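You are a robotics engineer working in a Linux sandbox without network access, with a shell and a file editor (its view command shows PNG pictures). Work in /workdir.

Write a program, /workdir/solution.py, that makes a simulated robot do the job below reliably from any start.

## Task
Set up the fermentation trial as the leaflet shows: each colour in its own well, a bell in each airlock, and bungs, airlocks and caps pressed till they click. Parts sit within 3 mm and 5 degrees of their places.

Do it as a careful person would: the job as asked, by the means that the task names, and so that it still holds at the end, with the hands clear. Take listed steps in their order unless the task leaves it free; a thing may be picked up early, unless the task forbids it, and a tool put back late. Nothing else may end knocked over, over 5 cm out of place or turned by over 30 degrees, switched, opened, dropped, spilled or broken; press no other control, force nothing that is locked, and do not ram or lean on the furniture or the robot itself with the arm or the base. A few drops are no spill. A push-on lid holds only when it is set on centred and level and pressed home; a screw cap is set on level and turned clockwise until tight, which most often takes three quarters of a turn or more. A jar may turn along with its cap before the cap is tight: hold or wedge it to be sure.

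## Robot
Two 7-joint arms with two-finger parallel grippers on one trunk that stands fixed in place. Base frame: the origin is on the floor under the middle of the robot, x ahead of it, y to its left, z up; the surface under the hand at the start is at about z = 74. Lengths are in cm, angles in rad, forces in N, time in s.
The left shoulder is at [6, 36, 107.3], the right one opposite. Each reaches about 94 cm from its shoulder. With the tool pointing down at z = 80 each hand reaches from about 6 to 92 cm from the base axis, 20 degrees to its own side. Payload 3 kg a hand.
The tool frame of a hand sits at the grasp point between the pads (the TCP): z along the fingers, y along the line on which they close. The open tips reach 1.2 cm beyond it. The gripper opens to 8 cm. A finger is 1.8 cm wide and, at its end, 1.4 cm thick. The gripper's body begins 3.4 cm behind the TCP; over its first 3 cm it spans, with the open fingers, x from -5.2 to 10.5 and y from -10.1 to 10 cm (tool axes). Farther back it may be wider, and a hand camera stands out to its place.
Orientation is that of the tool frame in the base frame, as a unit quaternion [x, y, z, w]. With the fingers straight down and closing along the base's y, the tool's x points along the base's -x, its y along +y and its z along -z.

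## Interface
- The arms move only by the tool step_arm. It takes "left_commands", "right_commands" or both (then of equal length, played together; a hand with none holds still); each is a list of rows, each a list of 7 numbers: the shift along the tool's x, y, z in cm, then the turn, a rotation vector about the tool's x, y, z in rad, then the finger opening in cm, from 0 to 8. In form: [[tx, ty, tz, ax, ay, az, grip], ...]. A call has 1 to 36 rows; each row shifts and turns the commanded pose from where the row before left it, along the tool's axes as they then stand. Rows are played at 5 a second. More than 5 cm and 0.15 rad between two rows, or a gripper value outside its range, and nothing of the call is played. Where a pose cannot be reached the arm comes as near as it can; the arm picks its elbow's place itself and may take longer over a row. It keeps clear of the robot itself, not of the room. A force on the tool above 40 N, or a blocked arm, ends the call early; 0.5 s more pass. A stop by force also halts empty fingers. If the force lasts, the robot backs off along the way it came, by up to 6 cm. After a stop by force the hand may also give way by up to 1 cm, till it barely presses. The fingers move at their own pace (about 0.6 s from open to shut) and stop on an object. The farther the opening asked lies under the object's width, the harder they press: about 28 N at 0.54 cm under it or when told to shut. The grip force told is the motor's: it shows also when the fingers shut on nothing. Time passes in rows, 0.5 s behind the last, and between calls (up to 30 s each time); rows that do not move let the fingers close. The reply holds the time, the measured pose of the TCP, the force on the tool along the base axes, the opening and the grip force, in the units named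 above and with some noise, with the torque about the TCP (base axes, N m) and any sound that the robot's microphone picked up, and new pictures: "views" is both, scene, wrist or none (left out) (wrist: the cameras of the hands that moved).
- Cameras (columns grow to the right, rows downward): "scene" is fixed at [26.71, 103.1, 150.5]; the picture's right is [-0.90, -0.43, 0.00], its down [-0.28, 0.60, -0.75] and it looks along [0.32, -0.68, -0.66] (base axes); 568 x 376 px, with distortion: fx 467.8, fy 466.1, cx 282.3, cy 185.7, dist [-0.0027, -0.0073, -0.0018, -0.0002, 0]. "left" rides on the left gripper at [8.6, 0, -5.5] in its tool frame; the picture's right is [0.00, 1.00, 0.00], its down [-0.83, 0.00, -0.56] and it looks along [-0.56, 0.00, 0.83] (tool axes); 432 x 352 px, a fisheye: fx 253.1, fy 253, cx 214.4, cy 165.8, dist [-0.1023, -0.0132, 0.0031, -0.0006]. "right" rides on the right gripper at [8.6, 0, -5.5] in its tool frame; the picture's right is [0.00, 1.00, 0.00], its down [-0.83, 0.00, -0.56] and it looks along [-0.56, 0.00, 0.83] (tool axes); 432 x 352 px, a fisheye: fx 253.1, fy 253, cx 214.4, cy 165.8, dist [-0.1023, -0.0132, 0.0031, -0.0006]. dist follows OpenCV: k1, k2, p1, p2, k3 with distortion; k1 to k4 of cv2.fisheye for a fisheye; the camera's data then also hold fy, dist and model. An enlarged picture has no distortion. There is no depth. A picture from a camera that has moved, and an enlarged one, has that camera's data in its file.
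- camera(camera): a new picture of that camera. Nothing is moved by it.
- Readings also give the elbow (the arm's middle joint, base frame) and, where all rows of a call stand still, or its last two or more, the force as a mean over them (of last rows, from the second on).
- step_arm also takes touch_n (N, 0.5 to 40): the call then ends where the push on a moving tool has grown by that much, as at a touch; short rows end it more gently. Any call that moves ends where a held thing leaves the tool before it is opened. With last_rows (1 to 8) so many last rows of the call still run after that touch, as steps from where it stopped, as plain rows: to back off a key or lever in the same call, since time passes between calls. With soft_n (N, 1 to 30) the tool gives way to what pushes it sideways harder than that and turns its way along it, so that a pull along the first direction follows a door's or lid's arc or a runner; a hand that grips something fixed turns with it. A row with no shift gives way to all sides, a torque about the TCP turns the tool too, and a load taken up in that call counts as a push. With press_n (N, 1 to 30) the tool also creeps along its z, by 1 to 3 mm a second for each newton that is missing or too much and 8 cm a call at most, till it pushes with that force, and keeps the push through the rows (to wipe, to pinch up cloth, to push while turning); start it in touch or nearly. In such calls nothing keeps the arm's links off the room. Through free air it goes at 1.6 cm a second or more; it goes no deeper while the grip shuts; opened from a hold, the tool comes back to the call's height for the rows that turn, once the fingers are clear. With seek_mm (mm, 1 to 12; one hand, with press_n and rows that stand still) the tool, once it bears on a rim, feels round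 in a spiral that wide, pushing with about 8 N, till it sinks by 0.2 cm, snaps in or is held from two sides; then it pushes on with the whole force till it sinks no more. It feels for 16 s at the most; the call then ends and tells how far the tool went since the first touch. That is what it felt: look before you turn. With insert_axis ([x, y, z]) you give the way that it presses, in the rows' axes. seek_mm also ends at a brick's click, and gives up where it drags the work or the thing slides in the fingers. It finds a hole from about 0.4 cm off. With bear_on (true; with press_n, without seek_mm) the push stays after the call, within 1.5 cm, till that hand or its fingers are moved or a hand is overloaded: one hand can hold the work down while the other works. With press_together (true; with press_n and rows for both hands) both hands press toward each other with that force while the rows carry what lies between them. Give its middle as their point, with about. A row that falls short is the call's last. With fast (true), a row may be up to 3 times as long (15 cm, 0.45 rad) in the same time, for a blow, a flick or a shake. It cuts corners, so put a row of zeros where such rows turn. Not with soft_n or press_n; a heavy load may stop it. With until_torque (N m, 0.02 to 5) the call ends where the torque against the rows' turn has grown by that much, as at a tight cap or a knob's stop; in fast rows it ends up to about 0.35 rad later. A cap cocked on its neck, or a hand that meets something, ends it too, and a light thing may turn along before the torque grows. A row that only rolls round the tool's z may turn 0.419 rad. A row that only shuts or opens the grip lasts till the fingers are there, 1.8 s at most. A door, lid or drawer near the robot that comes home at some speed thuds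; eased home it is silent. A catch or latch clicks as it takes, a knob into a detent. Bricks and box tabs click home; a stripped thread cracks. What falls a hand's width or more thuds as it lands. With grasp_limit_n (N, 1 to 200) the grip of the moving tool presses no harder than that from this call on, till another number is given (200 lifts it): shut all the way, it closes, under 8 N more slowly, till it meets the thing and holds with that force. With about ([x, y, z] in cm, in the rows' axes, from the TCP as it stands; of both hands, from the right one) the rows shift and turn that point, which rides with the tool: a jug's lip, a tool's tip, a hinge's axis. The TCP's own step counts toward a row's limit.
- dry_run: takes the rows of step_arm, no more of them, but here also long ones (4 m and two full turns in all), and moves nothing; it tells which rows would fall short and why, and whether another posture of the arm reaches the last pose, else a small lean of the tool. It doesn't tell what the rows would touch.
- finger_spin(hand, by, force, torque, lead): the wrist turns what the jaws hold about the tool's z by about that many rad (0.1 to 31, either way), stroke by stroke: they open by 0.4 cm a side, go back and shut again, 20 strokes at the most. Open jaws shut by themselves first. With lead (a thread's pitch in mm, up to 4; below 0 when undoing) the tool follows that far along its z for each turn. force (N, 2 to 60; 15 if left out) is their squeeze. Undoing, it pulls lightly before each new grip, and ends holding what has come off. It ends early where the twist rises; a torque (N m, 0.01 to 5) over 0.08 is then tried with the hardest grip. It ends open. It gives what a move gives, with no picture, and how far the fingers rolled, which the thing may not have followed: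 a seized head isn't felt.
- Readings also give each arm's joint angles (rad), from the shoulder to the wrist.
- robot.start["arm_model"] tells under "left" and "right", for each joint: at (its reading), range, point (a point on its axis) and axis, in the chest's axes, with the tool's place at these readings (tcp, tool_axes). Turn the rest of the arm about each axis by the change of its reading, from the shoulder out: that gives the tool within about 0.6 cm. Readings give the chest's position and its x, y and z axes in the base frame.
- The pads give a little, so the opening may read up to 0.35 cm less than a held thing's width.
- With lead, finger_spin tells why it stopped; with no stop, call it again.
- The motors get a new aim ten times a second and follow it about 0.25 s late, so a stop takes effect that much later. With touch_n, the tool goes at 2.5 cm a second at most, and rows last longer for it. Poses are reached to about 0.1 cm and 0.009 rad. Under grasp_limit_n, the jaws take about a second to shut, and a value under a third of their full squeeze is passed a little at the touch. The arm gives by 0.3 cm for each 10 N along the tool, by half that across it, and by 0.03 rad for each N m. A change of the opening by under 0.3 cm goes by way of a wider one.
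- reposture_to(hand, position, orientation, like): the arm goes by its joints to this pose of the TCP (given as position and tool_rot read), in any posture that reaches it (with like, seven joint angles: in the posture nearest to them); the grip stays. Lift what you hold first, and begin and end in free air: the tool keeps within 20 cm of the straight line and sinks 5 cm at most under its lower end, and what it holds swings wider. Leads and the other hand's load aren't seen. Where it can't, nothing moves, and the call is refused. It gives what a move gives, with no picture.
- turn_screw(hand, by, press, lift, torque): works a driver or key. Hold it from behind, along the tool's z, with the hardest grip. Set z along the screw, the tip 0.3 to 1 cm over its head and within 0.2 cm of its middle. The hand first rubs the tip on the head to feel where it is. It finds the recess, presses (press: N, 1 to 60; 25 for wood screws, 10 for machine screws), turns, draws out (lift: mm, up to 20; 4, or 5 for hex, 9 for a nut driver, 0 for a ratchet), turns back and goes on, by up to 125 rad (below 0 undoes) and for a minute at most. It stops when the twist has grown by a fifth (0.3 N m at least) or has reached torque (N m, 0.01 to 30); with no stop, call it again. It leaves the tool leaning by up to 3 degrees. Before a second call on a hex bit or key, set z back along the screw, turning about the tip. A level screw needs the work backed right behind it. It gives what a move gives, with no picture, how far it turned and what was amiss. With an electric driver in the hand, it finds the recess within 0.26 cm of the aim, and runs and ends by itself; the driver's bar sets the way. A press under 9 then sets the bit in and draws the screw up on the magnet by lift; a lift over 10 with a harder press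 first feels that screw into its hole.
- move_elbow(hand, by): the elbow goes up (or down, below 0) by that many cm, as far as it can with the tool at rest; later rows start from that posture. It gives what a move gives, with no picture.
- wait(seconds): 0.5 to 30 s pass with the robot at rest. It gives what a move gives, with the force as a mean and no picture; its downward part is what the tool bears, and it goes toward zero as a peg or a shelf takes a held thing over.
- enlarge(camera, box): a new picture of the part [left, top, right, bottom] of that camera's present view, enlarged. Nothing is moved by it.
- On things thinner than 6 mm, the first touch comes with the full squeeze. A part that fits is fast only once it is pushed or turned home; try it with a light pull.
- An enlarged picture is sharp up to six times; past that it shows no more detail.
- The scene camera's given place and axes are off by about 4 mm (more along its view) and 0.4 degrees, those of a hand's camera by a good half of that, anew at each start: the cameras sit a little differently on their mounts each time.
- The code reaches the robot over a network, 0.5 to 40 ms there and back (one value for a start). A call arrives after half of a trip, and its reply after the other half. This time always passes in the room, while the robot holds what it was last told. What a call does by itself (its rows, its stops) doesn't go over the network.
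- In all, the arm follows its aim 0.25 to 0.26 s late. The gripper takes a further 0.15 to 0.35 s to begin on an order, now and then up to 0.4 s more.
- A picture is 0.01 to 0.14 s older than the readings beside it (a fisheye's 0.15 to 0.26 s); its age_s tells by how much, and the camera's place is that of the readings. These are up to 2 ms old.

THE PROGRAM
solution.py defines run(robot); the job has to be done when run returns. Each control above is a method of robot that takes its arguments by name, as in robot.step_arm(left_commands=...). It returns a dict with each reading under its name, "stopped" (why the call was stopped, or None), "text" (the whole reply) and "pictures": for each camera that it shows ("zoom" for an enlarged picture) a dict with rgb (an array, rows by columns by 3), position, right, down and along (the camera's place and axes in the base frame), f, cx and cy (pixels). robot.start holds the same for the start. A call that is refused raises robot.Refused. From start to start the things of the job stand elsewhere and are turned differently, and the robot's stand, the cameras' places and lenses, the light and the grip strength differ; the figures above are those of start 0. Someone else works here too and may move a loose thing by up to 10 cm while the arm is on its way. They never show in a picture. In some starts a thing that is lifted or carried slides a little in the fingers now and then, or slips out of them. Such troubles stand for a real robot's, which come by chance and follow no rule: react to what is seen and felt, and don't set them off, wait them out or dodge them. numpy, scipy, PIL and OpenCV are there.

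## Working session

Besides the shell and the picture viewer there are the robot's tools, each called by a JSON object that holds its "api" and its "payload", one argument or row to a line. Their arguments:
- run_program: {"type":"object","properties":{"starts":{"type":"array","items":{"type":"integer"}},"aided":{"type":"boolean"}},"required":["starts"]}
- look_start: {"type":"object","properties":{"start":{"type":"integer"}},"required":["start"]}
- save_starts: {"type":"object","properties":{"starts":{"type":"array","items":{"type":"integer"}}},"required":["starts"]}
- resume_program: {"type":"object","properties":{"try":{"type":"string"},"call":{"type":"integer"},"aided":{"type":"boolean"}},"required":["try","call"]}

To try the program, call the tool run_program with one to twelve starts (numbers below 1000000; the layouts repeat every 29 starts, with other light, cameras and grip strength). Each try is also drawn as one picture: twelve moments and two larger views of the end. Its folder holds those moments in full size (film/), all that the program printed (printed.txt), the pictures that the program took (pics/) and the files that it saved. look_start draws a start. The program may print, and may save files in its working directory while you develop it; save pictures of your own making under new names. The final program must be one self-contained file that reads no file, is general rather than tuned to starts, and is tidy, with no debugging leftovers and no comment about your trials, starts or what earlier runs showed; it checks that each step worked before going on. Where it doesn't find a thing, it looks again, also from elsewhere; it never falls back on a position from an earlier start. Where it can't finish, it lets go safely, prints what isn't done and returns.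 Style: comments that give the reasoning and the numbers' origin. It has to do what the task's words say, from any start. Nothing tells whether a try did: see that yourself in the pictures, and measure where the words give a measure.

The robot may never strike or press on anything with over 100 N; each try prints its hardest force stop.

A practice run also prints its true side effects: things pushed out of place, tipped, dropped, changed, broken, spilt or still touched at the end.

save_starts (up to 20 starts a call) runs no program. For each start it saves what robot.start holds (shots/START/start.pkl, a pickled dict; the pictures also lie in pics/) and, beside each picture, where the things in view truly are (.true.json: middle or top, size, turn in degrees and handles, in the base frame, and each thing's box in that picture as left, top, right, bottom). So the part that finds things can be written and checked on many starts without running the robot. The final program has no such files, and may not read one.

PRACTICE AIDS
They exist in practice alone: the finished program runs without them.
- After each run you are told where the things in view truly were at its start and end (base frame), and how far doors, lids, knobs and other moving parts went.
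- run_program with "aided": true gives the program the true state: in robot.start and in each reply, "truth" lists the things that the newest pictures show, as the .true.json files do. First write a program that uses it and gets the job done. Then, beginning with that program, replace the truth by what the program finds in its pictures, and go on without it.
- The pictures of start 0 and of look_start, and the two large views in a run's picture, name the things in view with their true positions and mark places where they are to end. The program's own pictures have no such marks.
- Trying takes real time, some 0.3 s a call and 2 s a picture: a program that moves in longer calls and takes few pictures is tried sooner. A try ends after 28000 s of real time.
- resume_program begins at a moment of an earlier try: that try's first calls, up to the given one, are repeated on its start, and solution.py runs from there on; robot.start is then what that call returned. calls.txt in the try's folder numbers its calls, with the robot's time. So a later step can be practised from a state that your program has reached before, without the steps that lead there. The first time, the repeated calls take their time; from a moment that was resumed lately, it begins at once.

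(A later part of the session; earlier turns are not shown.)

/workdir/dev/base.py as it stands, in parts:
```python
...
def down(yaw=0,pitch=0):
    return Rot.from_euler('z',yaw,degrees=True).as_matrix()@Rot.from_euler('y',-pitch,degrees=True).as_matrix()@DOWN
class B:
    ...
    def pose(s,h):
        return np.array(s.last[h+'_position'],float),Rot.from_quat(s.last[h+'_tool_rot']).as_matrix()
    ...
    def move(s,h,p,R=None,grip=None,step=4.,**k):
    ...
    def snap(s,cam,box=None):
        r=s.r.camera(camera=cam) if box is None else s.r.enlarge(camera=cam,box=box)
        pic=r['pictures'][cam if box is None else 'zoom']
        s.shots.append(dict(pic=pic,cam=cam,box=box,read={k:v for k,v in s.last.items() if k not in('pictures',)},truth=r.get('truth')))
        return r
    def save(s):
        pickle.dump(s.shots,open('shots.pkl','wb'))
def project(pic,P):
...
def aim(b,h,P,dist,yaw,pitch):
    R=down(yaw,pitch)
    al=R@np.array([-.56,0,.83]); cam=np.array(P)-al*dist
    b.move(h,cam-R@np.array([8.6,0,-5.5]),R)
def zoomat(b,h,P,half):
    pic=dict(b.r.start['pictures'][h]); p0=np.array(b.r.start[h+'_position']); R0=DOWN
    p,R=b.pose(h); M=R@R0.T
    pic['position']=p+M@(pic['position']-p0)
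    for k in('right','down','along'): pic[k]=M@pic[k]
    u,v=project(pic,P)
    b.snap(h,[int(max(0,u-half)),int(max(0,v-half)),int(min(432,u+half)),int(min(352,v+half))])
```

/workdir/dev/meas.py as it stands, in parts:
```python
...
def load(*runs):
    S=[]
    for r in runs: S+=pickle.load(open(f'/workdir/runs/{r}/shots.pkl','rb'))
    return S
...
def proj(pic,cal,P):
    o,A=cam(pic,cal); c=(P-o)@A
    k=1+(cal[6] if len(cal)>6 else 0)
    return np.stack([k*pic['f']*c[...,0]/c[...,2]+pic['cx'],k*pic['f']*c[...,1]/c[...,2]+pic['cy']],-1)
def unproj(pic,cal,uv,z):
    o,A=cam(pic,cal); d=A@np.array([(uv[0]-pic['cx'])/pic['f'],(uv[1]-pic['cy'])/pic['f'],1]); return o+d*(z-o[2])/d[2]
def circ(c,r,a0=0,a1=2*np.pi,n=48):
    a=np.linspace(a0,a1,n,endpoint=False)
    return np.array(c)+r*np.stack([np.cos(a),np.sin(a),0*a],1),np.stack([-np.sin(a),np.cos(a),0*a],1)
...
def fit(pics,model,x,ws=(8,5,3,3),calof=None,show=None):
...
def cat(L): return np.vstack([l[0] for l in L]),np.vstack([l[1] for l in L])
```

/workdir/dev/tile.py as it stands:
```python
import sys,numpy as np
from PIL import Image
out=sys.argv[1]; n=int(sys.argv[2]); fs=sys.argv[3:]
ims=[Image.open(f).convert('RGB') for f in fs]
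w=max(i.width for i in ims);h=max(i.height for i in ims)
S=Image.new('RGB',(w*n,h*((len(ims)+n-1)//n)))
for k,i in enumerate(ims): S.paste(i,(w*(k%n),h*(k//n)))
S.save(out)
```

```bash
cd /workdir; cat > dev/m1.py <<'E'
from meas import *
S=load('007_start0'); pics=[s['pic'] for s in S]
def model2(x,o,j):
    cx,cy,yaw,z,sp,ro,ri=x[:7]; d=np.array([np.cos(yaw),np.sin(yaw),0])
    return cat([circ(np.array([cx,cy,z])+k*sp*d,r) for k in(-1,0,1) for r in (ro,ri)])
x=[65.523, 20.006, -1.568, 76.882, 8.568, 3.82, 3.156, 0.044, -0.017, -0.354, -0.01, -0.002, -0.005]
x=fit(pics[1::2],model2,x,(8,6,4,3,3),lambda x:x[7:],'/workdir/pics/a.png')
print(x[10:]*57.3)
for p in pics:
    y=fit([p],lambda y,o,j:model2(np.r_[y[0],y[1],y[3],y[2],x[4:7]],o,j),[x[0],x[1],x[3],x[2]],(6,4,3),lambda y:x[7:])
E
cd dev; time python3 m1.py
```

```text
med 0.158 3948 [65.568, 20.029, -1.569, 76.96, 8.512, 3.787, 3.137, 0.119, 0.178, -0.16, -0.005, -0.002, -0.005]
[-0.27743592 -0.13038524 -0.27307045]
med 0.117 287 [65.675, 19.887, 77.03, -1.569]
med 0.113 287 [65.577, 20.039, 76.952, -1.569]
med 0.114 286 [65.509, 20.003, 76.981, -1.573]
med 0.13 286 [65.578, 20.014, 76.955, -1.569]
med 0.14 288 [65.668, 20.005, 76.985, -1.576]
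med 0.119 288 [65.566, 20.026, 76.974, -1.569]
med 0.131 272 [65.539, 20.091, 77.073, -1.572]
med 0.132 273 [65.588, 20.025, 76.974, -1.569]
med 0.175 286 [65.641, 20.058, 76.997, -1.563]
med 0.123 286 [65.564, 20.039, 76.954, -1.569]
med 0.123 284 [65.416, 19.945, 76.824, -1.565]
med 0.123 284 [65.566, 20.027, 76.968, -1.569]
med 0.172 283 [65.581, 20.065, 76.912, -1.56]
med 0.093 283 [65.584, 20.041, 76.959, -1.569]
med 0.121 285 [65.563, 20.051, 76.96, -1.57]
med 0.106 284 [65.561, 20.043, 76.946, -1.569]
med 0.154 273 [65.608, 19.969, 76.907, -1.566]
med 0.106 280 [65.592, 20.006, 76.953, -1.568]
med 0.124 277 [65.53, 19.962, 76.979, -1.575]
med 0.137 279 [65.569, 20.035, 76.946, -1.569]
med 0.255 278 [65.49, 20.157, 76.966, -1.573]
med 0.115 282 [65.551, 20.013, 76.955, -1.569]
med 0.108 285 [65.556, 20.094, 76.901, -1.563]
med 0.107 284 [65.574, 20.037, 76.945, -1.569]
med 0.101 282 [65.522, 19.959, 76.976, -1.57]
med 0.092 278 [65.563, 20.031, 76.995, -1.569]
med 0.133 273 [65.494, 19.827, 77.115, -1.572]
med 0.119 273 [65.581, 20.018, 76.975, -1.568]
real	0m3.712s
user	0m4.627s
sys	0m0.260s
```

```bash
cd /workdir; cat dev/base.py > solution.py; cat >> solution.py <<'E'
def run(robot):
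    b=B(robot)
    b.move('right',[45,-35,105],down(0))
    for P,d,half,vs in (([58.1,48.4,80],24,72,((0,25),(-80,25),(0,-20))),([55.2,27.2,75.5],22,36,((-30,30),(-80,10),(-30,-20))),([51,17.3,77.7],24,48,((-30,30),(-80,10),(-30,-20))),
        ([42.8,10.2,74.7],22,36,((-60,30),(-80,10),(-30,-20))),([44.1,-5.9,75.4],24,36,((-60,30),(-80,10),(-60,-20))),
        ([65.5,34,82],24,72,((-30,25),(-80,10),(0,-10))),([78.8,17.5,76],32,125,((-20,0),(20,10),(-150,-20))),([76,-18,76],34,110,((-40,10),(-70,20))),([95,17,85],45,150,((0,20),(-40,20),(30,20)))):
        for yaw,pi in vs:
            aim(b,'left',P,d,yaw,pi); b.last=robot.wait(seconds=1.5); zoomat(b,'left',P,half)
    b.save()
E
```

```text
(no output)
```

{"api": "run_program", "payload": {
  "starts": [0],
  "aided": true
}}

```text
start 0: the program ran to its end; ended at 117 s after 79 calls; force stops 0; side effects: none; picture: runs/008_start0/film.png
truly, at the start (base frame, cm): bottle block middle [65.5, 20.0, 79.9], turned -90.0 degrees; neck plate middle [78.8, 17.5, 76.0], turned -85.0 degrees; red label bottle middle [67.5, 74.1, 79.9], turned 67.0 degrees; airlock bell middle [57.1, -22.3, 75.4], turned 53.0 degrees; green label bottle middle [58.1, 48.4, 79.9], turned 6.0 degrees; airlock bell middle [39.0, -6.1, 75.4], turned -107.0 degrees; blue label bottle middle [78.4, 63.4, 79.9], turned 150.0 degrees; airlock bell middle [44.1, -5.9, 75.4], turned 52.0 degrees; red bung middle [55.2, 27.2, 75.5], turned -74.0 degrees; red airlock middle [51.0, 17.3, 77.7], turned -98.0 degrees; red dust cap middle [42.8, 10.2, 74.7], turned -25.0 degrees; green bung middle [66.5, 39.5, 75.5], turned 10.0 degrees; green airlock middle [66.2, -0.1, 77.7], turned 27.0 degrees; green dust cap middle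 [68.8, -29.5, 74.7], turned -119.0 degrees; blue bung middle [70.7, 45.7, 75.5], turned 27.0 degrees; blue airlock middle [71.7, -2.7, 77.7], turned 0.0 degrees
truly, at the end (base frame, cm): bottle block middle [65.5, 20.0, 79.9], turned -90.0 degrees; neck plate middle [78.8, 17.5, 76.0], turned -85.0 degrees; red label bottle middle [67.5, 74.1, 79.9], turned 67.0 degrees; airlock bell middle [57.1, -22.3, 75.4], turned 53.0 degrees; green label bottle middle [58.1, 48.4, 79.9], turned 6.0 degrees; airlock bell middle [39.0, -6.1, 75.4], turned -107.0 degrees; blue label bottle middle [78.4, 63.4, 79.9], turned 150.0 degrees; airlock bell middle [44.1, -5.9, 75.4], turned 52.0 degrees; red bung middle [55.2, 27.2, 75.5], turned -74.0 degrees; red airlock middle [51.0, 17.3, 77.7], turned -98.0 degrees; red dust cap middle [42.8, 10.2, 74.7], turned -25.0 degrees; green bung middle [66.5, 39.5, 75.5], turned 10.0 degrees; green airlock middle [66.2, -0.1, 77.7], turned 27.0 degrees; green dust cap middle [68.8, -29.5, 74.7], turned -119.0 degrees; blue bung middle [70.7, 45.7, 75.5], turned 27.0 degrees; blue airlock middle [71.7, -2.7, 77.7], turned 0.0 degrees
```

```bash
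cd /workdir; cat > dev/m2.py <<'E'
from meas import *
S=load('008_start0'); pics=[s['pic'] for s in S]
S7=[s['pic'] for s in load('007_start0')][1::2]
def model2(x,o,j):
    cx,cy,yaw=x[:3]; d=np.array([np.cos(yaw),np.sin(yaw),0])
    return cat([circ(np.array([cx,cy,77.0])+k*8.5*d,r) for k in(-1,0,1) for r in (x[3],x[4])])
x=fit(S7,model2,[65.55,20,-1.569,3.79,3.14,.119,.178,-.16,-.005,-.002,-.005],(4,3,3),lambda x:x[5:])
CAL=x[5:]; np.save('cal.npy',CAL)
def rev(c,prof,circles,sils,o,cache,j):
    prof=np.array(prof,float); L=[]
    for r,z in circles: L.append(circ(np.r_[c,74+z],r,n=60))
    e=o-np.r_[c,74]; ph=np.arctan2(e[1],e[0]); rho=np.hypot(*e[:2])
    for i in sils:
        (r0,z0),(r1,z1)=prof[i],prof[i+1]; k=(r1-r0)/(z1-z0)
        a=np.arccos(np.clip((r0+k*(e[2]-z0))/rho,-1,1))
        for sg in(-1,1):
            t=np.linspace(.15,.85,8);u=np.array([np.cos(ph+sg*a),np.sin(ph+sg*a),0])
            L.append((np.r_[c,74]+np.outer(r0+(r1-r0)*t,u)+np.outer(z0+(z1-z0)*t,[0,0,1]),np.tile(k*u+[0,0,1],(8,1))))
    P,T=cat(L)
    if j not in cache:
        d=o-P;d/=np.linalg.norm(d,axis=1)[:,None];q=P[:,None]+d[:,None]*np.linspace(.1,12,120)[None,:,None]-np.r_[c,74]
        cache[j]=~(np.hypot(q[...,0],q[...,1])<np.interp(q[...,2],prof[:,1]+np.arange(len(prof))*1e-6,prof[:,0],left=-1,right=-1)-.01).any(1)
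    return P[cache[j]],T[cache[j]]
def go(name,ps,f,x,ws=(10,7,5,3)):
    print(name)
    for rep in range(2):
        C={}
        x=fit(ps,lambda x,o,j:rev(x[:2],*f(x[2:]),o,C,j),x,ws if rep==0 else (4,3),lambda x:CAL,f'/workdir/pics/m_{name}.png')
def bottle(x):
    R,z1,z2,zs,zn,rn,H,ri=x
    return [(R,0),(R,zs),(rn,zn),(rn,H)],[(R,z1),(R,z2),(rn,H),(ri,H)],[0,1,2]
go('bottle',pics[:3],bottle,[58.1,48.4,2.8,2.6,5.4,6.6,9,1.55,11.8,1.2])
def bung(x):
    r0,r1,zs,R,H,rh=x
    return [(r0,0),(r1,zs),(R,zs),(R,H)],[(r0,0),(R,zs),(R,H),(rh,H)],[0,2]
go('bung',pics[3:6],bung,[55.2,27.2,1.0,1.1,1.5,1.55,3.1,.5])
def airlock(x):
    rs,z0,z1,R,H,Rt,ri=x
    return [(rs,0),(rs,z0),(R,z0),(R,z1),(Rt,z1),(Rt,H)],[(R,z0),(R,z1),(Rt,H),(ri,H)],[0,2,4]
go('airlock',pics[6:9],airlock,[51,17.3,.4,1.8,3.0,1.65,7.4,1.6,1.4])
def cap(x):
    R,H,rt=x
    return [(R,0),(R,H)],[(R,0),(rt,H)],[0]
go('cap',pics[9:12],cap,[42.8,10.2,2.05,1.4,2.0])
def bell(x):
    R,H,rt,zc=x
    return [(R,0),(R,zc),(rt,H)],[(R,0),(R,zc),(rt,H)],[0]
go('bell',pics[12:15],bell,[44.1,-5.9,1.1,2.9,.95,2.75])
def post(x):
    R,zs,rp=x
    return [(R,3),(R,zs),(rp,zs),(rp,11.5)],[(R,zs)],[0,2]
go('post',pics[15:18],post,[65.5,34.2,.7,9.8,.35])
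E
cd dev; time python3 m2.py; cd ../pics; python3 ../dev/tile.py a.png 1 m_bottle.png m_airlock.png;  python3 ../dev/tile.py b.png 2 m_bung.png m_cap.png m_bell.png m_post.png; python3 -c "
from PIL import Image
i=Image.open('b.png');i.resize((i.width//2,i.height//2),Image.LANCZOS).save('b.png')"
```

```text
med 0.167 3957 [65.566, 20.029, -1.569, 3.782, 3.132, 0.119, 0.21, -0.159, -0.004, -0.002, -0.005]
bottle
med 0.356 418 [58.209, 48.427, 2.808, 1.336, 4.511, 7.281, 9.107, 1.566, 11.728, 1.217]
med 0.409 435 [58.209, 48.427, 2.813, 0.992, 4.131, 7.274, 9.106, 1.567, 11.726, 1.217]
bung
med 0.331 542 [55.321, 27.207, 1.04, 1.239, 1.592, 1.646, 3.095, 0.617]
med 0.329 539 [55.321, 27.207, 1.039, 1.237, 1.592, 1.646, 3.095, 0.617]
airlock
med 0.744 525 [51.056, 17.365, 4807640266.892, 2.171, 3.391, 1.63, 7.319, 1.616, 1.369]
med 0.719 525 [51.059, 17.362, -739324929793.001, 2.169, 3.389, 1.63, 7.297, 1.615, 1.369]
cap
med 0.796 284 [42.862, 10.182, 2.061, 1.263, 2.057]
med 0.792 281 [42.861, 10.183, 2.06, 1.264, 2.057]
bell
med 0.308 446 [44.166, -5.929, 1.12, 2.885, 0.998, 2.764]
med 0.309 449 [44.166, -5.929, 1.12, 2.885, 0.998, 2.764]
post
med 0.297 227 [65.588, 34.237, 0.794, 9.797, 0.395]
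med 0.293 228 [65.588, 34.237, 0.794, 9.8, 0.395]
real	0m15.772s
user	0m15.823s
sys	0m0.470s
```

View /workdir/pics/a.png

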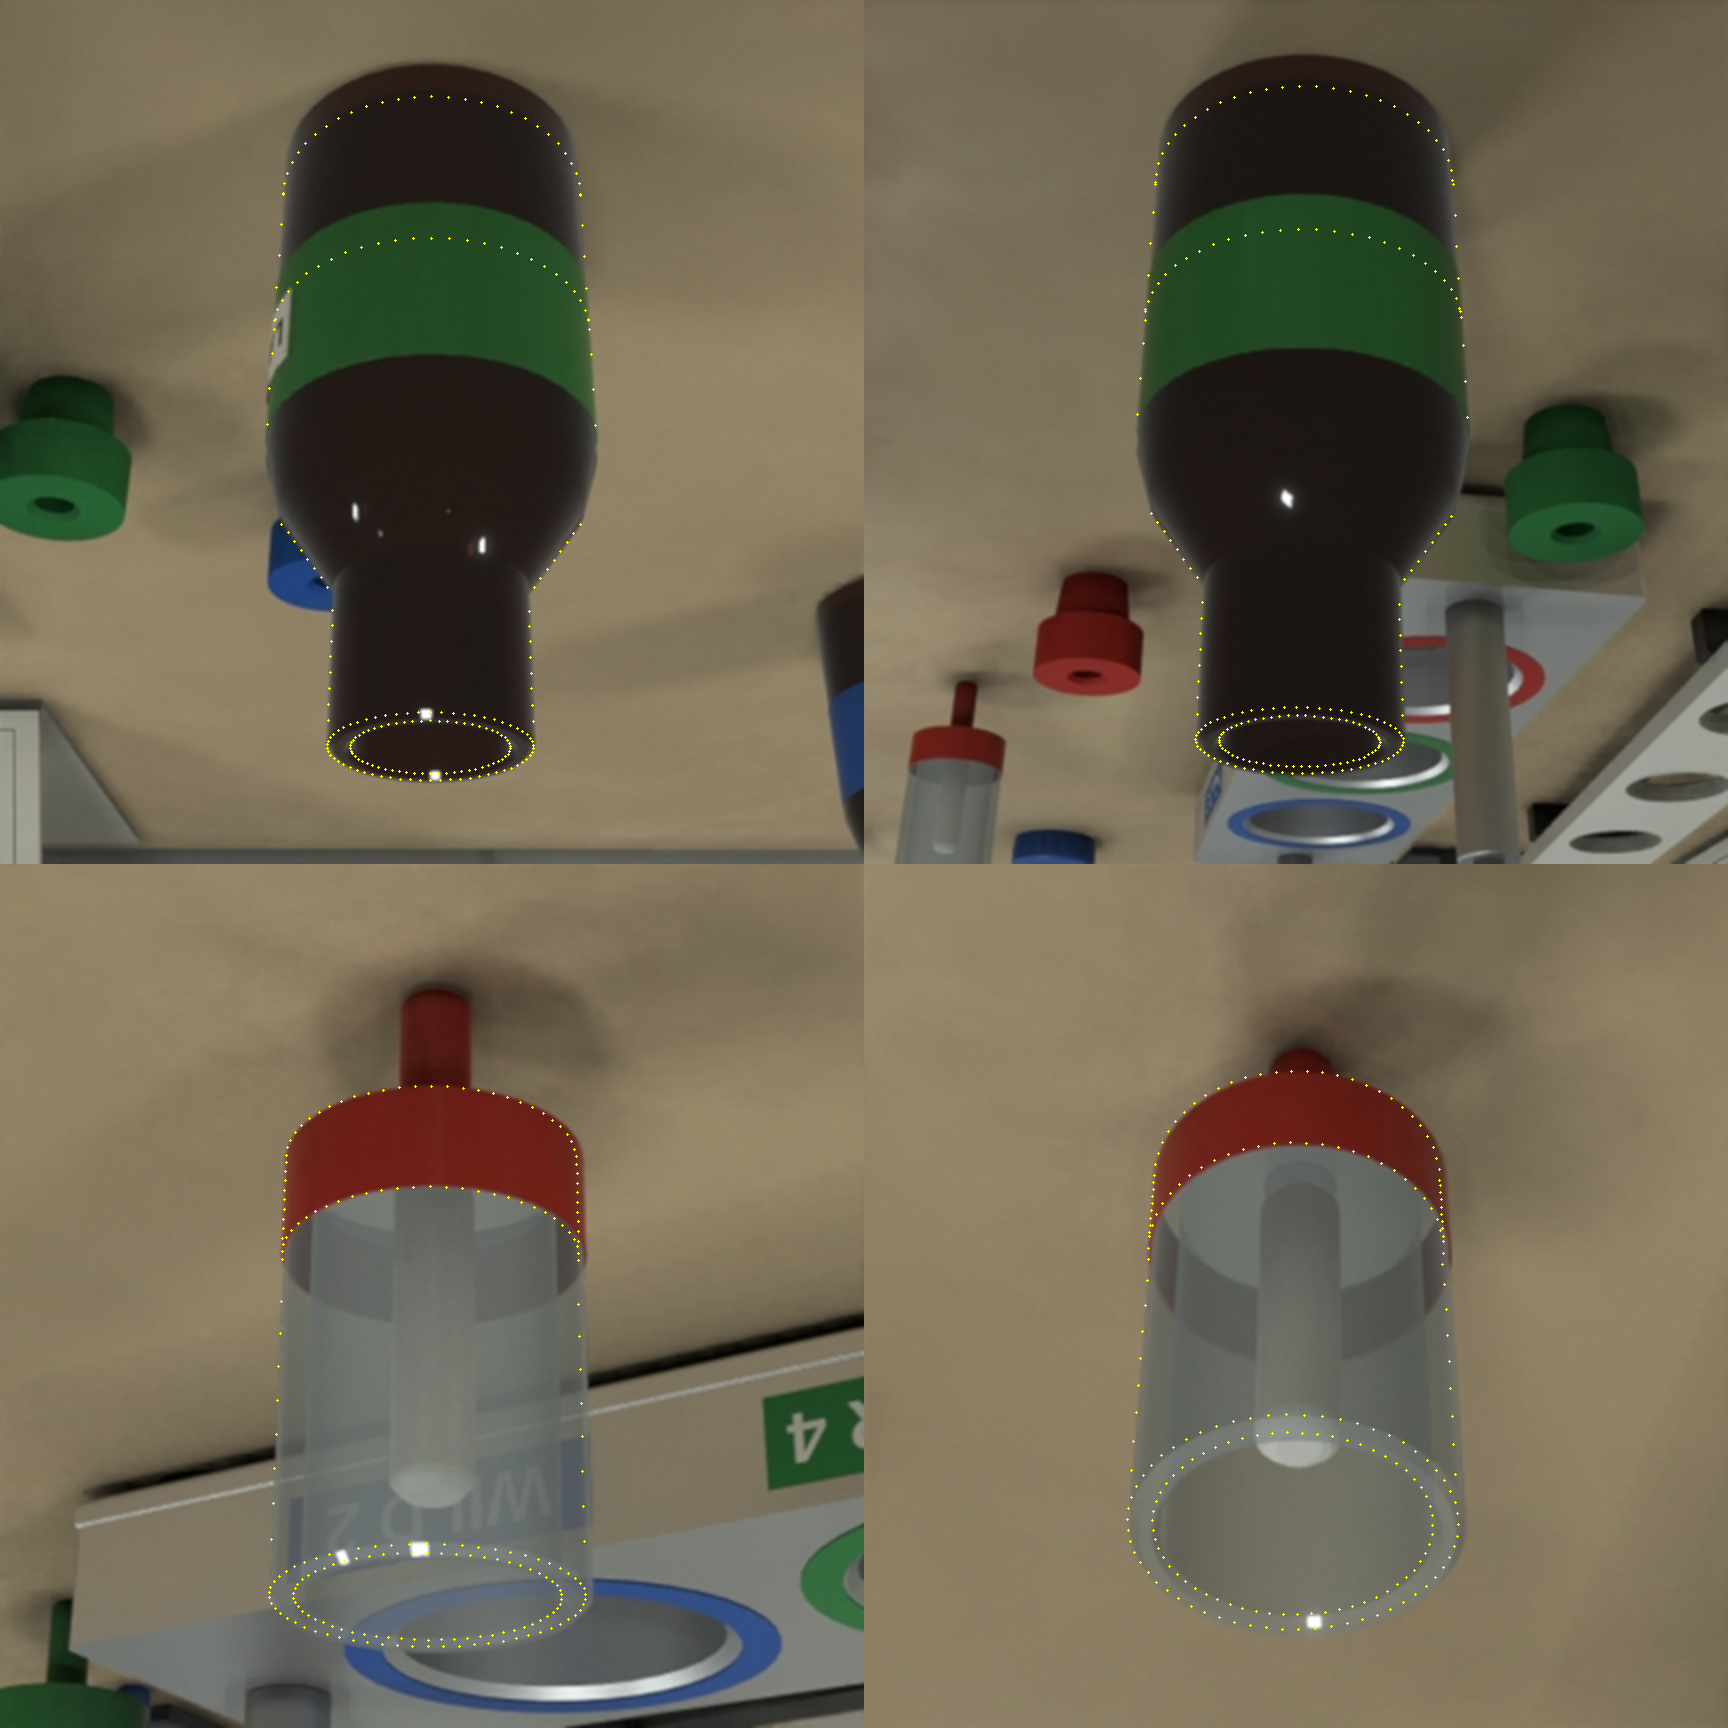

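View /workdir/pics/b.png

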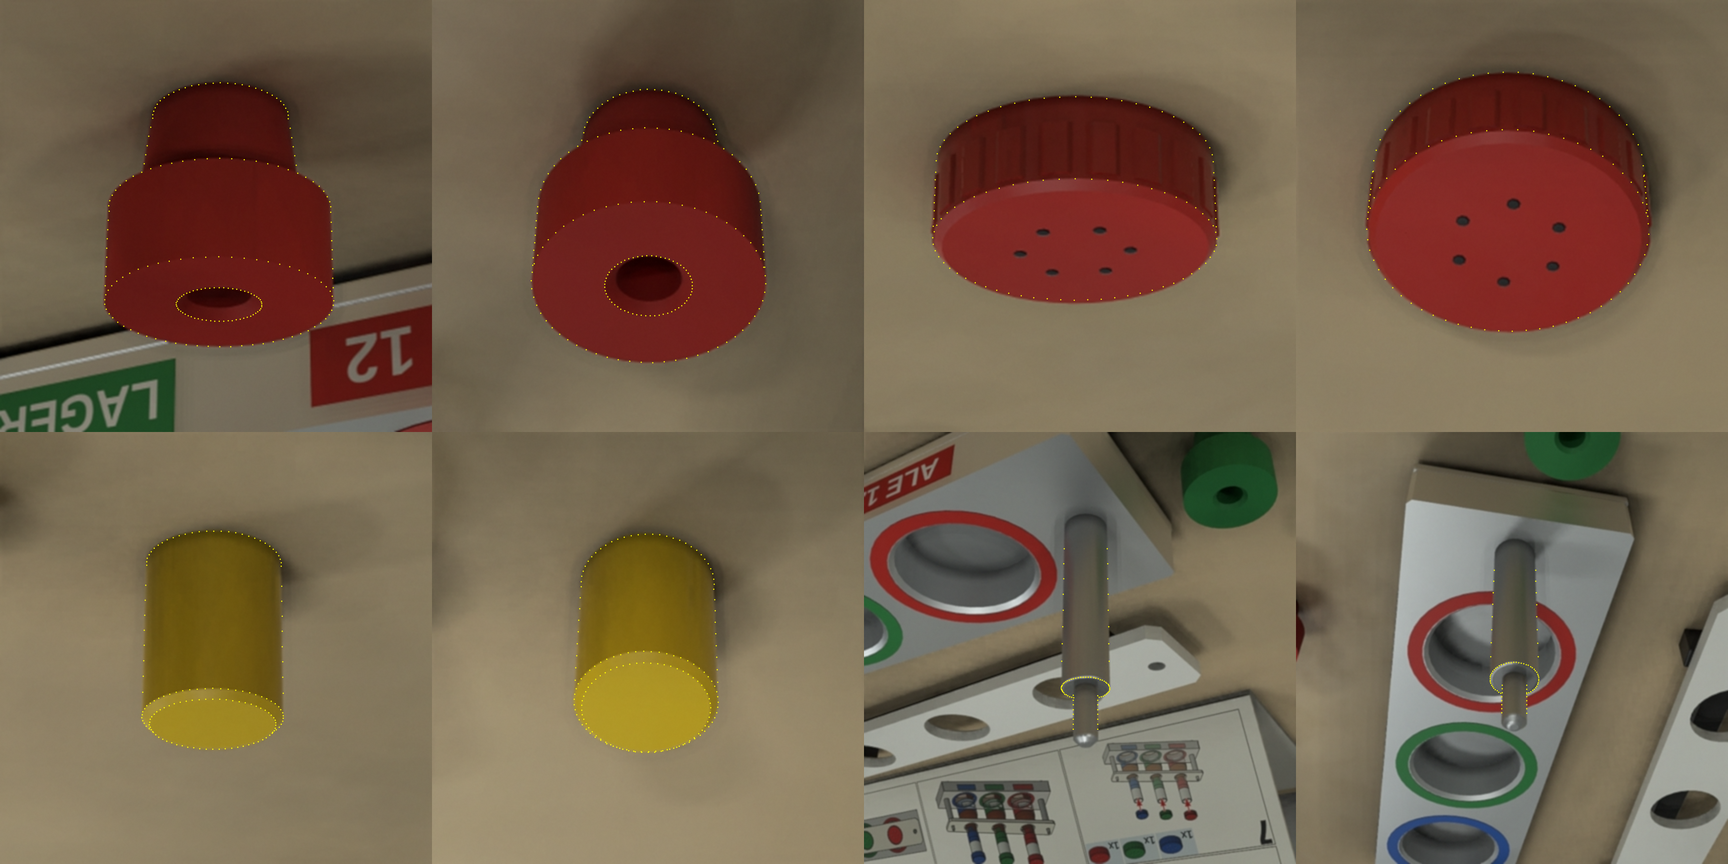

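```bash
cd /workdir; python3 - <<'E'
s=open('dev/m2.py').read()
s=s[:s.index('def bottle')]
s+='''
def bottle(x):
    R,z1,z2,rn,H,ri,rb=x
    return [(rb,0),(R,.3),(R,6.6),(2.55,7.7),(rn,9.1),(rn,H)],[(rb,0),(R,z1),(R,z2),(rn,H),(ri,H)],[1,3,4]
go('bottle',pics[:3],bottle,[58.2,48.42,2.8,3.4,6.3,1.56,11.75,1.2,2.7])
def airlock(x):
    rs,z0,z1,R,H,ri=x
    return [(rs,0),(rs,z0),(R,z0),(R,z1),(R,z1),(R,H)],[(R,z0),(R,z1),(R,H),(ri,H),(rs,.15)],[0,2,4]
go('airlock',pics[6:8],airlock,[51.06,17.36,.43,2.2,3.4,1.64,7.35,1.38],(6,4,3))
def line(a,b,n=12):
    t=np.linspace(.1,.9,n)[:,None];return a+(b-a)*t,np.tile(b-a,(n,1))
def plate(x,o,j):
    cx,cy,yaw,z,rh,sp,rp,L,W=x; d=np.array([np.cos(yaw),np.sin(yaw),0]);e=np.array([-d[1],d[0],0]);c=np.array([cx,cy,z])
    return cat([circ(c+k*8.5*d,rh) for k in(-1,0,1)]+[circ(c+k*sp*d,rp,n=16) for k in(-1,1)]+[line(c-L*d+k*W*e,c+L*d+k*W*e) for k in(-1,1)]+[line(c+k*L*d-W*e*.7,c+k*L*d+W*e*.7) for k in(-1,1)])
fit(pics[18:21],plate,[78.87,17.5,np.radians(-85),76.4,1.8,14.2,.45,15.7,2.75],(6,4,3,2,2),lambda x:CAL,'/workdir/pics/m_plate.png')
'''
open('dev/m3.py','w').write(s)
E
cd dev; python3 m3.py; cd ../runs/008_start0/pics;  python3 ../../../dev/tile.py /workdir/pics/a.png 4 $(ls *_zoom.png | sed -n '19,26p')
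```

```text
med 0.167 3957 [65.566, 20.029, -1.569, 3.782, 3.132, 0.119, 0.21, -0.159, -0.004, -0.002, -0.005]
bottle
med 0.333 566 [58.21, 48.426, 2.815, 3.381, 6.423, 1.566, 11.727, 1.217, 2.64]
med 0.331 548 [58.21, 48.426, 2.816, 3.381, 6.424, 1.566, 11.725, 1.217, 2.632]
airlock
med 0.634 453 [51.113, 17.335, 0.431, 2.153, 3.372, 1.65, 7.306, 1.346]
med 0.628 446 [51.114, 17.329, 0.437, 2.152, 3.375, 1.651, 7.301, 1.347]
med 0.125 661 [78.843, 17.488, -1.49, 76.365, 2.011, 14.205, 0.432, 15.715, 2.765]
```

View /workdir/pics/a.png

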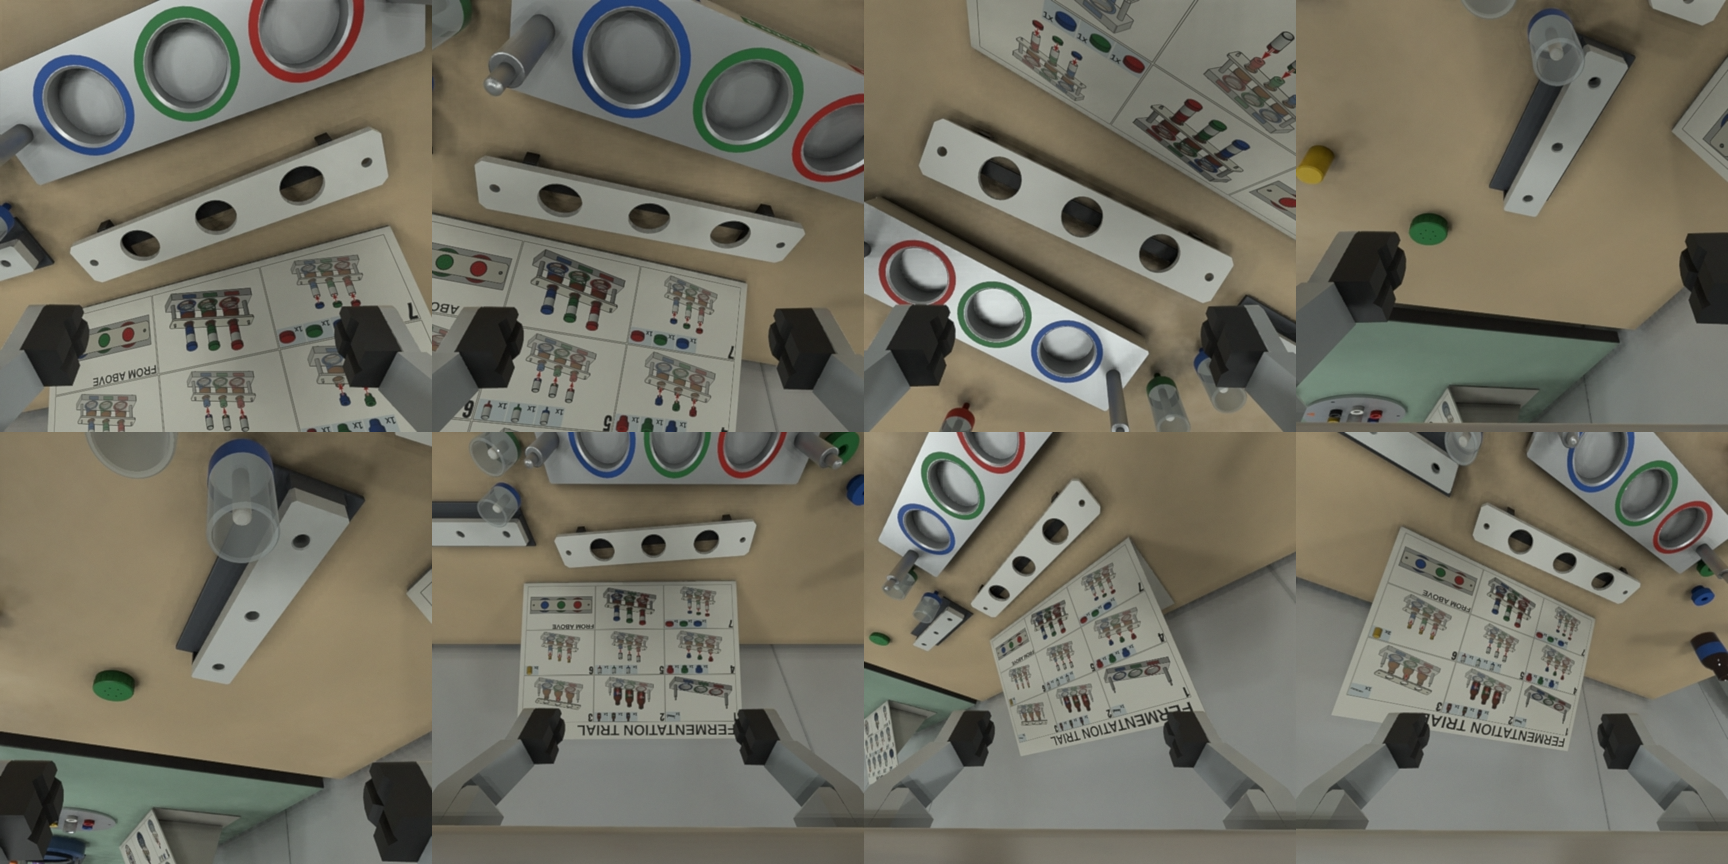

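```bash
cd /workdir/dev; cat > m4.py <<'E'
from meas import *
S=load('008_start0'); pics=[s['pic'] for s in S]; CAL=np.load('cal.npy')
def tri(*obs):
    r=least_squares(lambda P:np.concatenate([proj(pics[i],CAL,P)-np.array(uv) for i,uv in obs]),[85,10,80]); return r.x.round(1),abs(r.fun).max().round(1)
print('leaf bottom R',tri((23,(93,151)),(24,(127,205)),(25,(105,95))))
print('leaf bottom L',tri((23,(304,150)),(24,(264,105)),(25,(299,186))))
print('leaf top R',tri((24,(159,324)),(25,(35,283))))
print('leaf top L?',unproj(pics[25],CAL,(272,318),tri((24,(159,324)),(25,(35,283)))[0][2]))
print('stand rear',unproj(pics[24],CAL,(1171-864,610-432),74))
print('wall',unproj(pics[23],CAL,(20,645-432),74),unproj(pics[23],CAL,(400,645-432),74))
for a,b in (((1593,82),(301,541)),((1557,147),(252,616)),((1528,198),(218,667)),((1504,209),(192,678)),((1536,217),(229,684)),((1489,186),(176,648)),((1635,55),(364,497))):
    print('rack',tri((21,(a[0]-1296,a[1])),(22,(b[0],b[1]-432)))))
print('table corner',unproj(pics[21],CAL,(1628-1296,328),74),unproj(pics[22],CAL,(330,778-432),74))
print('feet',unproj(pics[18],CAL,(322,135),75.6),unproj(pics[18],CAL,(106,222),75.6))
E
python3 m4.py
cat > top.py <<'E'
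import pickle,numpy as np,cv2,sys
from base import project
from PIL import Image
out=[]
for s in map(int,sys.argv[1:]):
    d=pickle.load(open(f'/workdir/shots/{s}/start.pkl','rb'))
    X,Y=np.meshgrid(np.arange(125,20,-.3),np.arange(95,-75,-.3),indexing='ij');P=np.stack([X,Y,74+0*X],-1)
    p=d['pictures']['scene'];uv=project(p,P).astype('f4');im=cv2.remap(p['rgb'],uv[...,0],uv[...,1],cv2.INTER_LINEAR)
    for x in range(30,121,10): im[int((125-x)/.3),::6]=255
    for y in range(-70,91,10): im[::6,int((95-y)/.3)]=(255,255,255) if y else (255,0,0)
    out.append(im)
Image.fromarray(np.vstack([np.hstack(out[i:i+3]) for i in range(0,len(out),3)])).save('/workdir/pics/a.png')
E
python3 top.py 2 5 7 8 12 15 17 18 19
```

```text
  File "/workdir/dev/m4.py", line 12
    print('rack',tri((21,(a[0]-1296,a[1])),(22,(b[0],b[1]-432)))))
                                                                 ^
SyntaxError: unmatched ')'
```

View /workdir/pics/a.png

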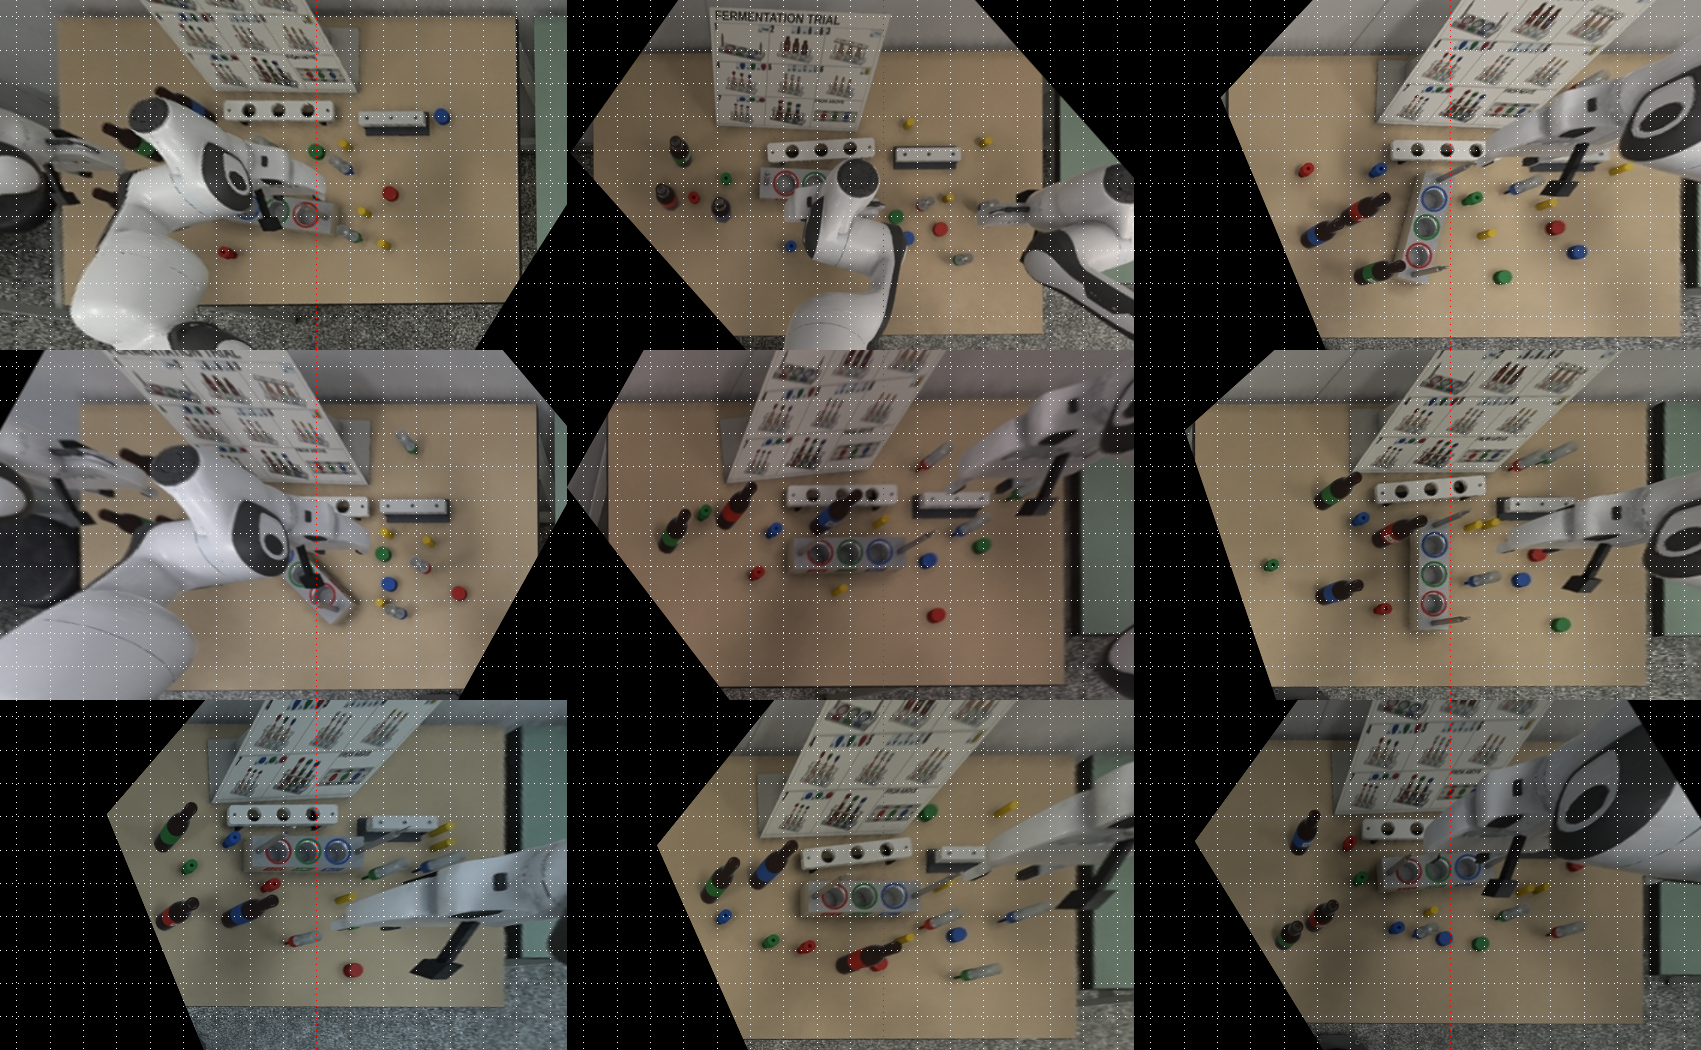

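```bash
cd /workdir/dev; sed -i 's/(22,(b\[0\],b\[1\]-432)))))/(22,(b[0],b[1]-432))))/' m4.py; python3 m4.py; python3 - <<'E'
import pickle,numpy as np
for s in (0,5,11):
    d=pickle.load(open(f'/workdir/shots/{s}/start.pkl','rb'))
    for h in ('left','right'):
        m=d['arm_model'][h];P=np.array(m['point']+[m['tcp']])
        print(s,h,np.linalg.norm(np.diff(P,axis=0),axis=1).round(2),(np.array(m['tcp'])+d['chest position']-d[h+'_position']).round(2),m['range'][6])
E
```

```text
leaf bottom R (array([88.2, -8.3, 73.8]), np.float64(2.1))
leaf bottom L (array([87.1, 33.8, 74.5]), np.float64(1.1))
leaf top R (array([103.5,  -8. , 100.3]), np.float64(0.2))
leaf top L? [101.99993822  34.24567411 100.3       ]
stand rear [108.026592    32.71882213  74.        ]
wall [108.9841976  -37.70516373  74.        ] [108.75863125  67.26882448  74.        ]
rack (array([76.5, -5. , 76.9]), np.float64(0.7))
rack (array([ 76.5, -11.9,  77.1]), np.float64(0.1))
rack (array([ 76.4, -18.5,  77.4]), np.float64(0.2))
rack (array([ 74.7, -20.4,  77.7]), np.float64(0.5))
rack (array([ 78.5, -21.4,  76.9]), np.float64(0.1))
rack (array([ 73.1, -20.8,  74.7]), np.float64(0.3))
rack (array([79.7, -2.5, 74.4]), np.float64(0.2))
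table corner [106.78562757 -46.78406999  74.        ] [106.38437415 -47.25919852  74.        ]
feet [74.36290612 28.58573575 75.6       ] [76.18301844  6.77406104 75.6       ]
0 left [ 0.   31.6   8.25 39.27  0.   13.85 10.  ] [ 0.    0.   -0.02] [-3.64774, 2.07694]
0 right [ 0.   31.6   8.25 39.27  0.   13.86 10.  ] [0.   0.   0.01] [-3.64774, 2.07694]
5 left [ 0.   31.6   8.25 39.27  0.   13.86 10.  ] [-0.02 -0.03 -0.01] [-3.64774, 2.07694]
5 right [ 0.   31.6   8.25 39.27  0.   13.86 10.  ] [-0.01 -0.03  0.  ] [-3.64774, 2.07694]
11 left [ 0.   31.6   8.24 39.27  0.   13.86 10.  ] [0.02 0.01 0.  ] [-3.64774, 2.07694]
11 right [ 0.   31.59  8.25 39.28  0.   13.85 10.  ] [0.02 0.01 0.01] [-3.64774, 2.07694]
```

```bash
cd /workdir; cat dev/base.py > solution.py; cat >> solution.py <<'E'
def fine(b,h,p,R,n=3,v=False):
    for i in range(n):
        b.move(h,p,R); b.last=b.r.wait(seconds=.5)
        p1,R1=b.pose(h)
        if v: print(' fine',np.round(p1-p,2),np.round(Rot.from_matrix(R1@R.T).as_rotvec(),3))
def show(b,h,tag):
    r=b.last; print(tag,r['time_s'],r[h+'_position'],'F',r[h+'_contact_force'],'open',r[h+'_opening'],r[h+'_grasp_force'],r['stopped'],{k:v for k,v in r.items() if not k.startswith(('left','right','chest','time','text','pict','stopped','truth'))})
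def pick(b,h,p,R,w,v=False):
    p=np.array(p)+[.07,.02,0]
    q=b.pose(h)[0]; b.move(h,[q[0],q[1],105]); b.move(h,[p[0],p[1],105],R,grip=w); fine(b,h,p+[0,0,4],R,3 if v else 2,v); b.move(h,p,R,step=1); show(b,h,'down')
    b.move(h,p,R,grip=0); b.last=b.r.wait(seconds=1); show(b,h,'shut')
    b.move(h,[p[0],p[1],105],R); show(b,h,'lift')
def put(b,h,p,R,gap,steps,w,fmax=30):
    p=np.array(p)+[.07,.03,0]
    b.move(h,[p[0],p[1],105],R); fine(b,h,p+[0,0,gap+4],R,2); b.snap(h,[120,120,310,310]); fine(b,h,p+[0,0,gap+.4],R,2)
    b.move(h,p+[0,0,-.3],R,step=.3,touch_n=3); show(b,h,' touch')
    for i in range(steps):
        b.last=b.r.step_arm(**{h+'_commands':[[0,0,.2,0,0,0,0],[0]*7,[0]*7]},views='none'); show(b,h,'  press')
        if b.last[h+'_contact_force'][2]>fmax or b.last['stopped']: break
    b.move(h,b.pose(h)[0],None,grip=w); b.last=b.r.wait(seconds=1); show(b,h,' open')
    b.move(h,p+[0,0,6],R);  b.last=b.r.wait(seconds=1); b.snap(h,[120,60,310,250])
def run(robot):
    b=B(robot); h='left'
    b.move('right',[40,-40,105],down(0))
    for i,(P,y) in enumerate((([58.1,48.4],20),([78.4,63.4],11.5),([67.5,74.1],28.5))):
        pick(b,h,P+[84.6],down(0),6,i==0); put(b,h,[65.5,y,85.0],down(0),2.6,2,5,8)
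    pick(b,h,[78.77,17.47,76.7],down(-85.37),7.5); put(b,h,[65.5,20,84.9],down(-89.9),2.6,2,7.5,8)
    pick(b,h,[55.25,27.2,76.8],down(-90),5); put(b,h,[65.5,28.5,87.6],down(-90),1.6,8,5)
    pick(b,h,[51,17.33,79.5],down(-90),5); put(b,h,[65.5,28.5,91.2],down(-90),2.2,8,5)
    pick(b,h,[44.1,-5.95,77.1],down(-30),4); put(b,h,[65.5,28.5,94.9],down(-90),1.6,0,4)
    pick(b,h,[42.8,10.16,75.4],down(-30),6); put(b,h,[65.5,28.5,93.4],down(-90),1.2,8,6)
    b.save()
E
```

```text
(no output)
```

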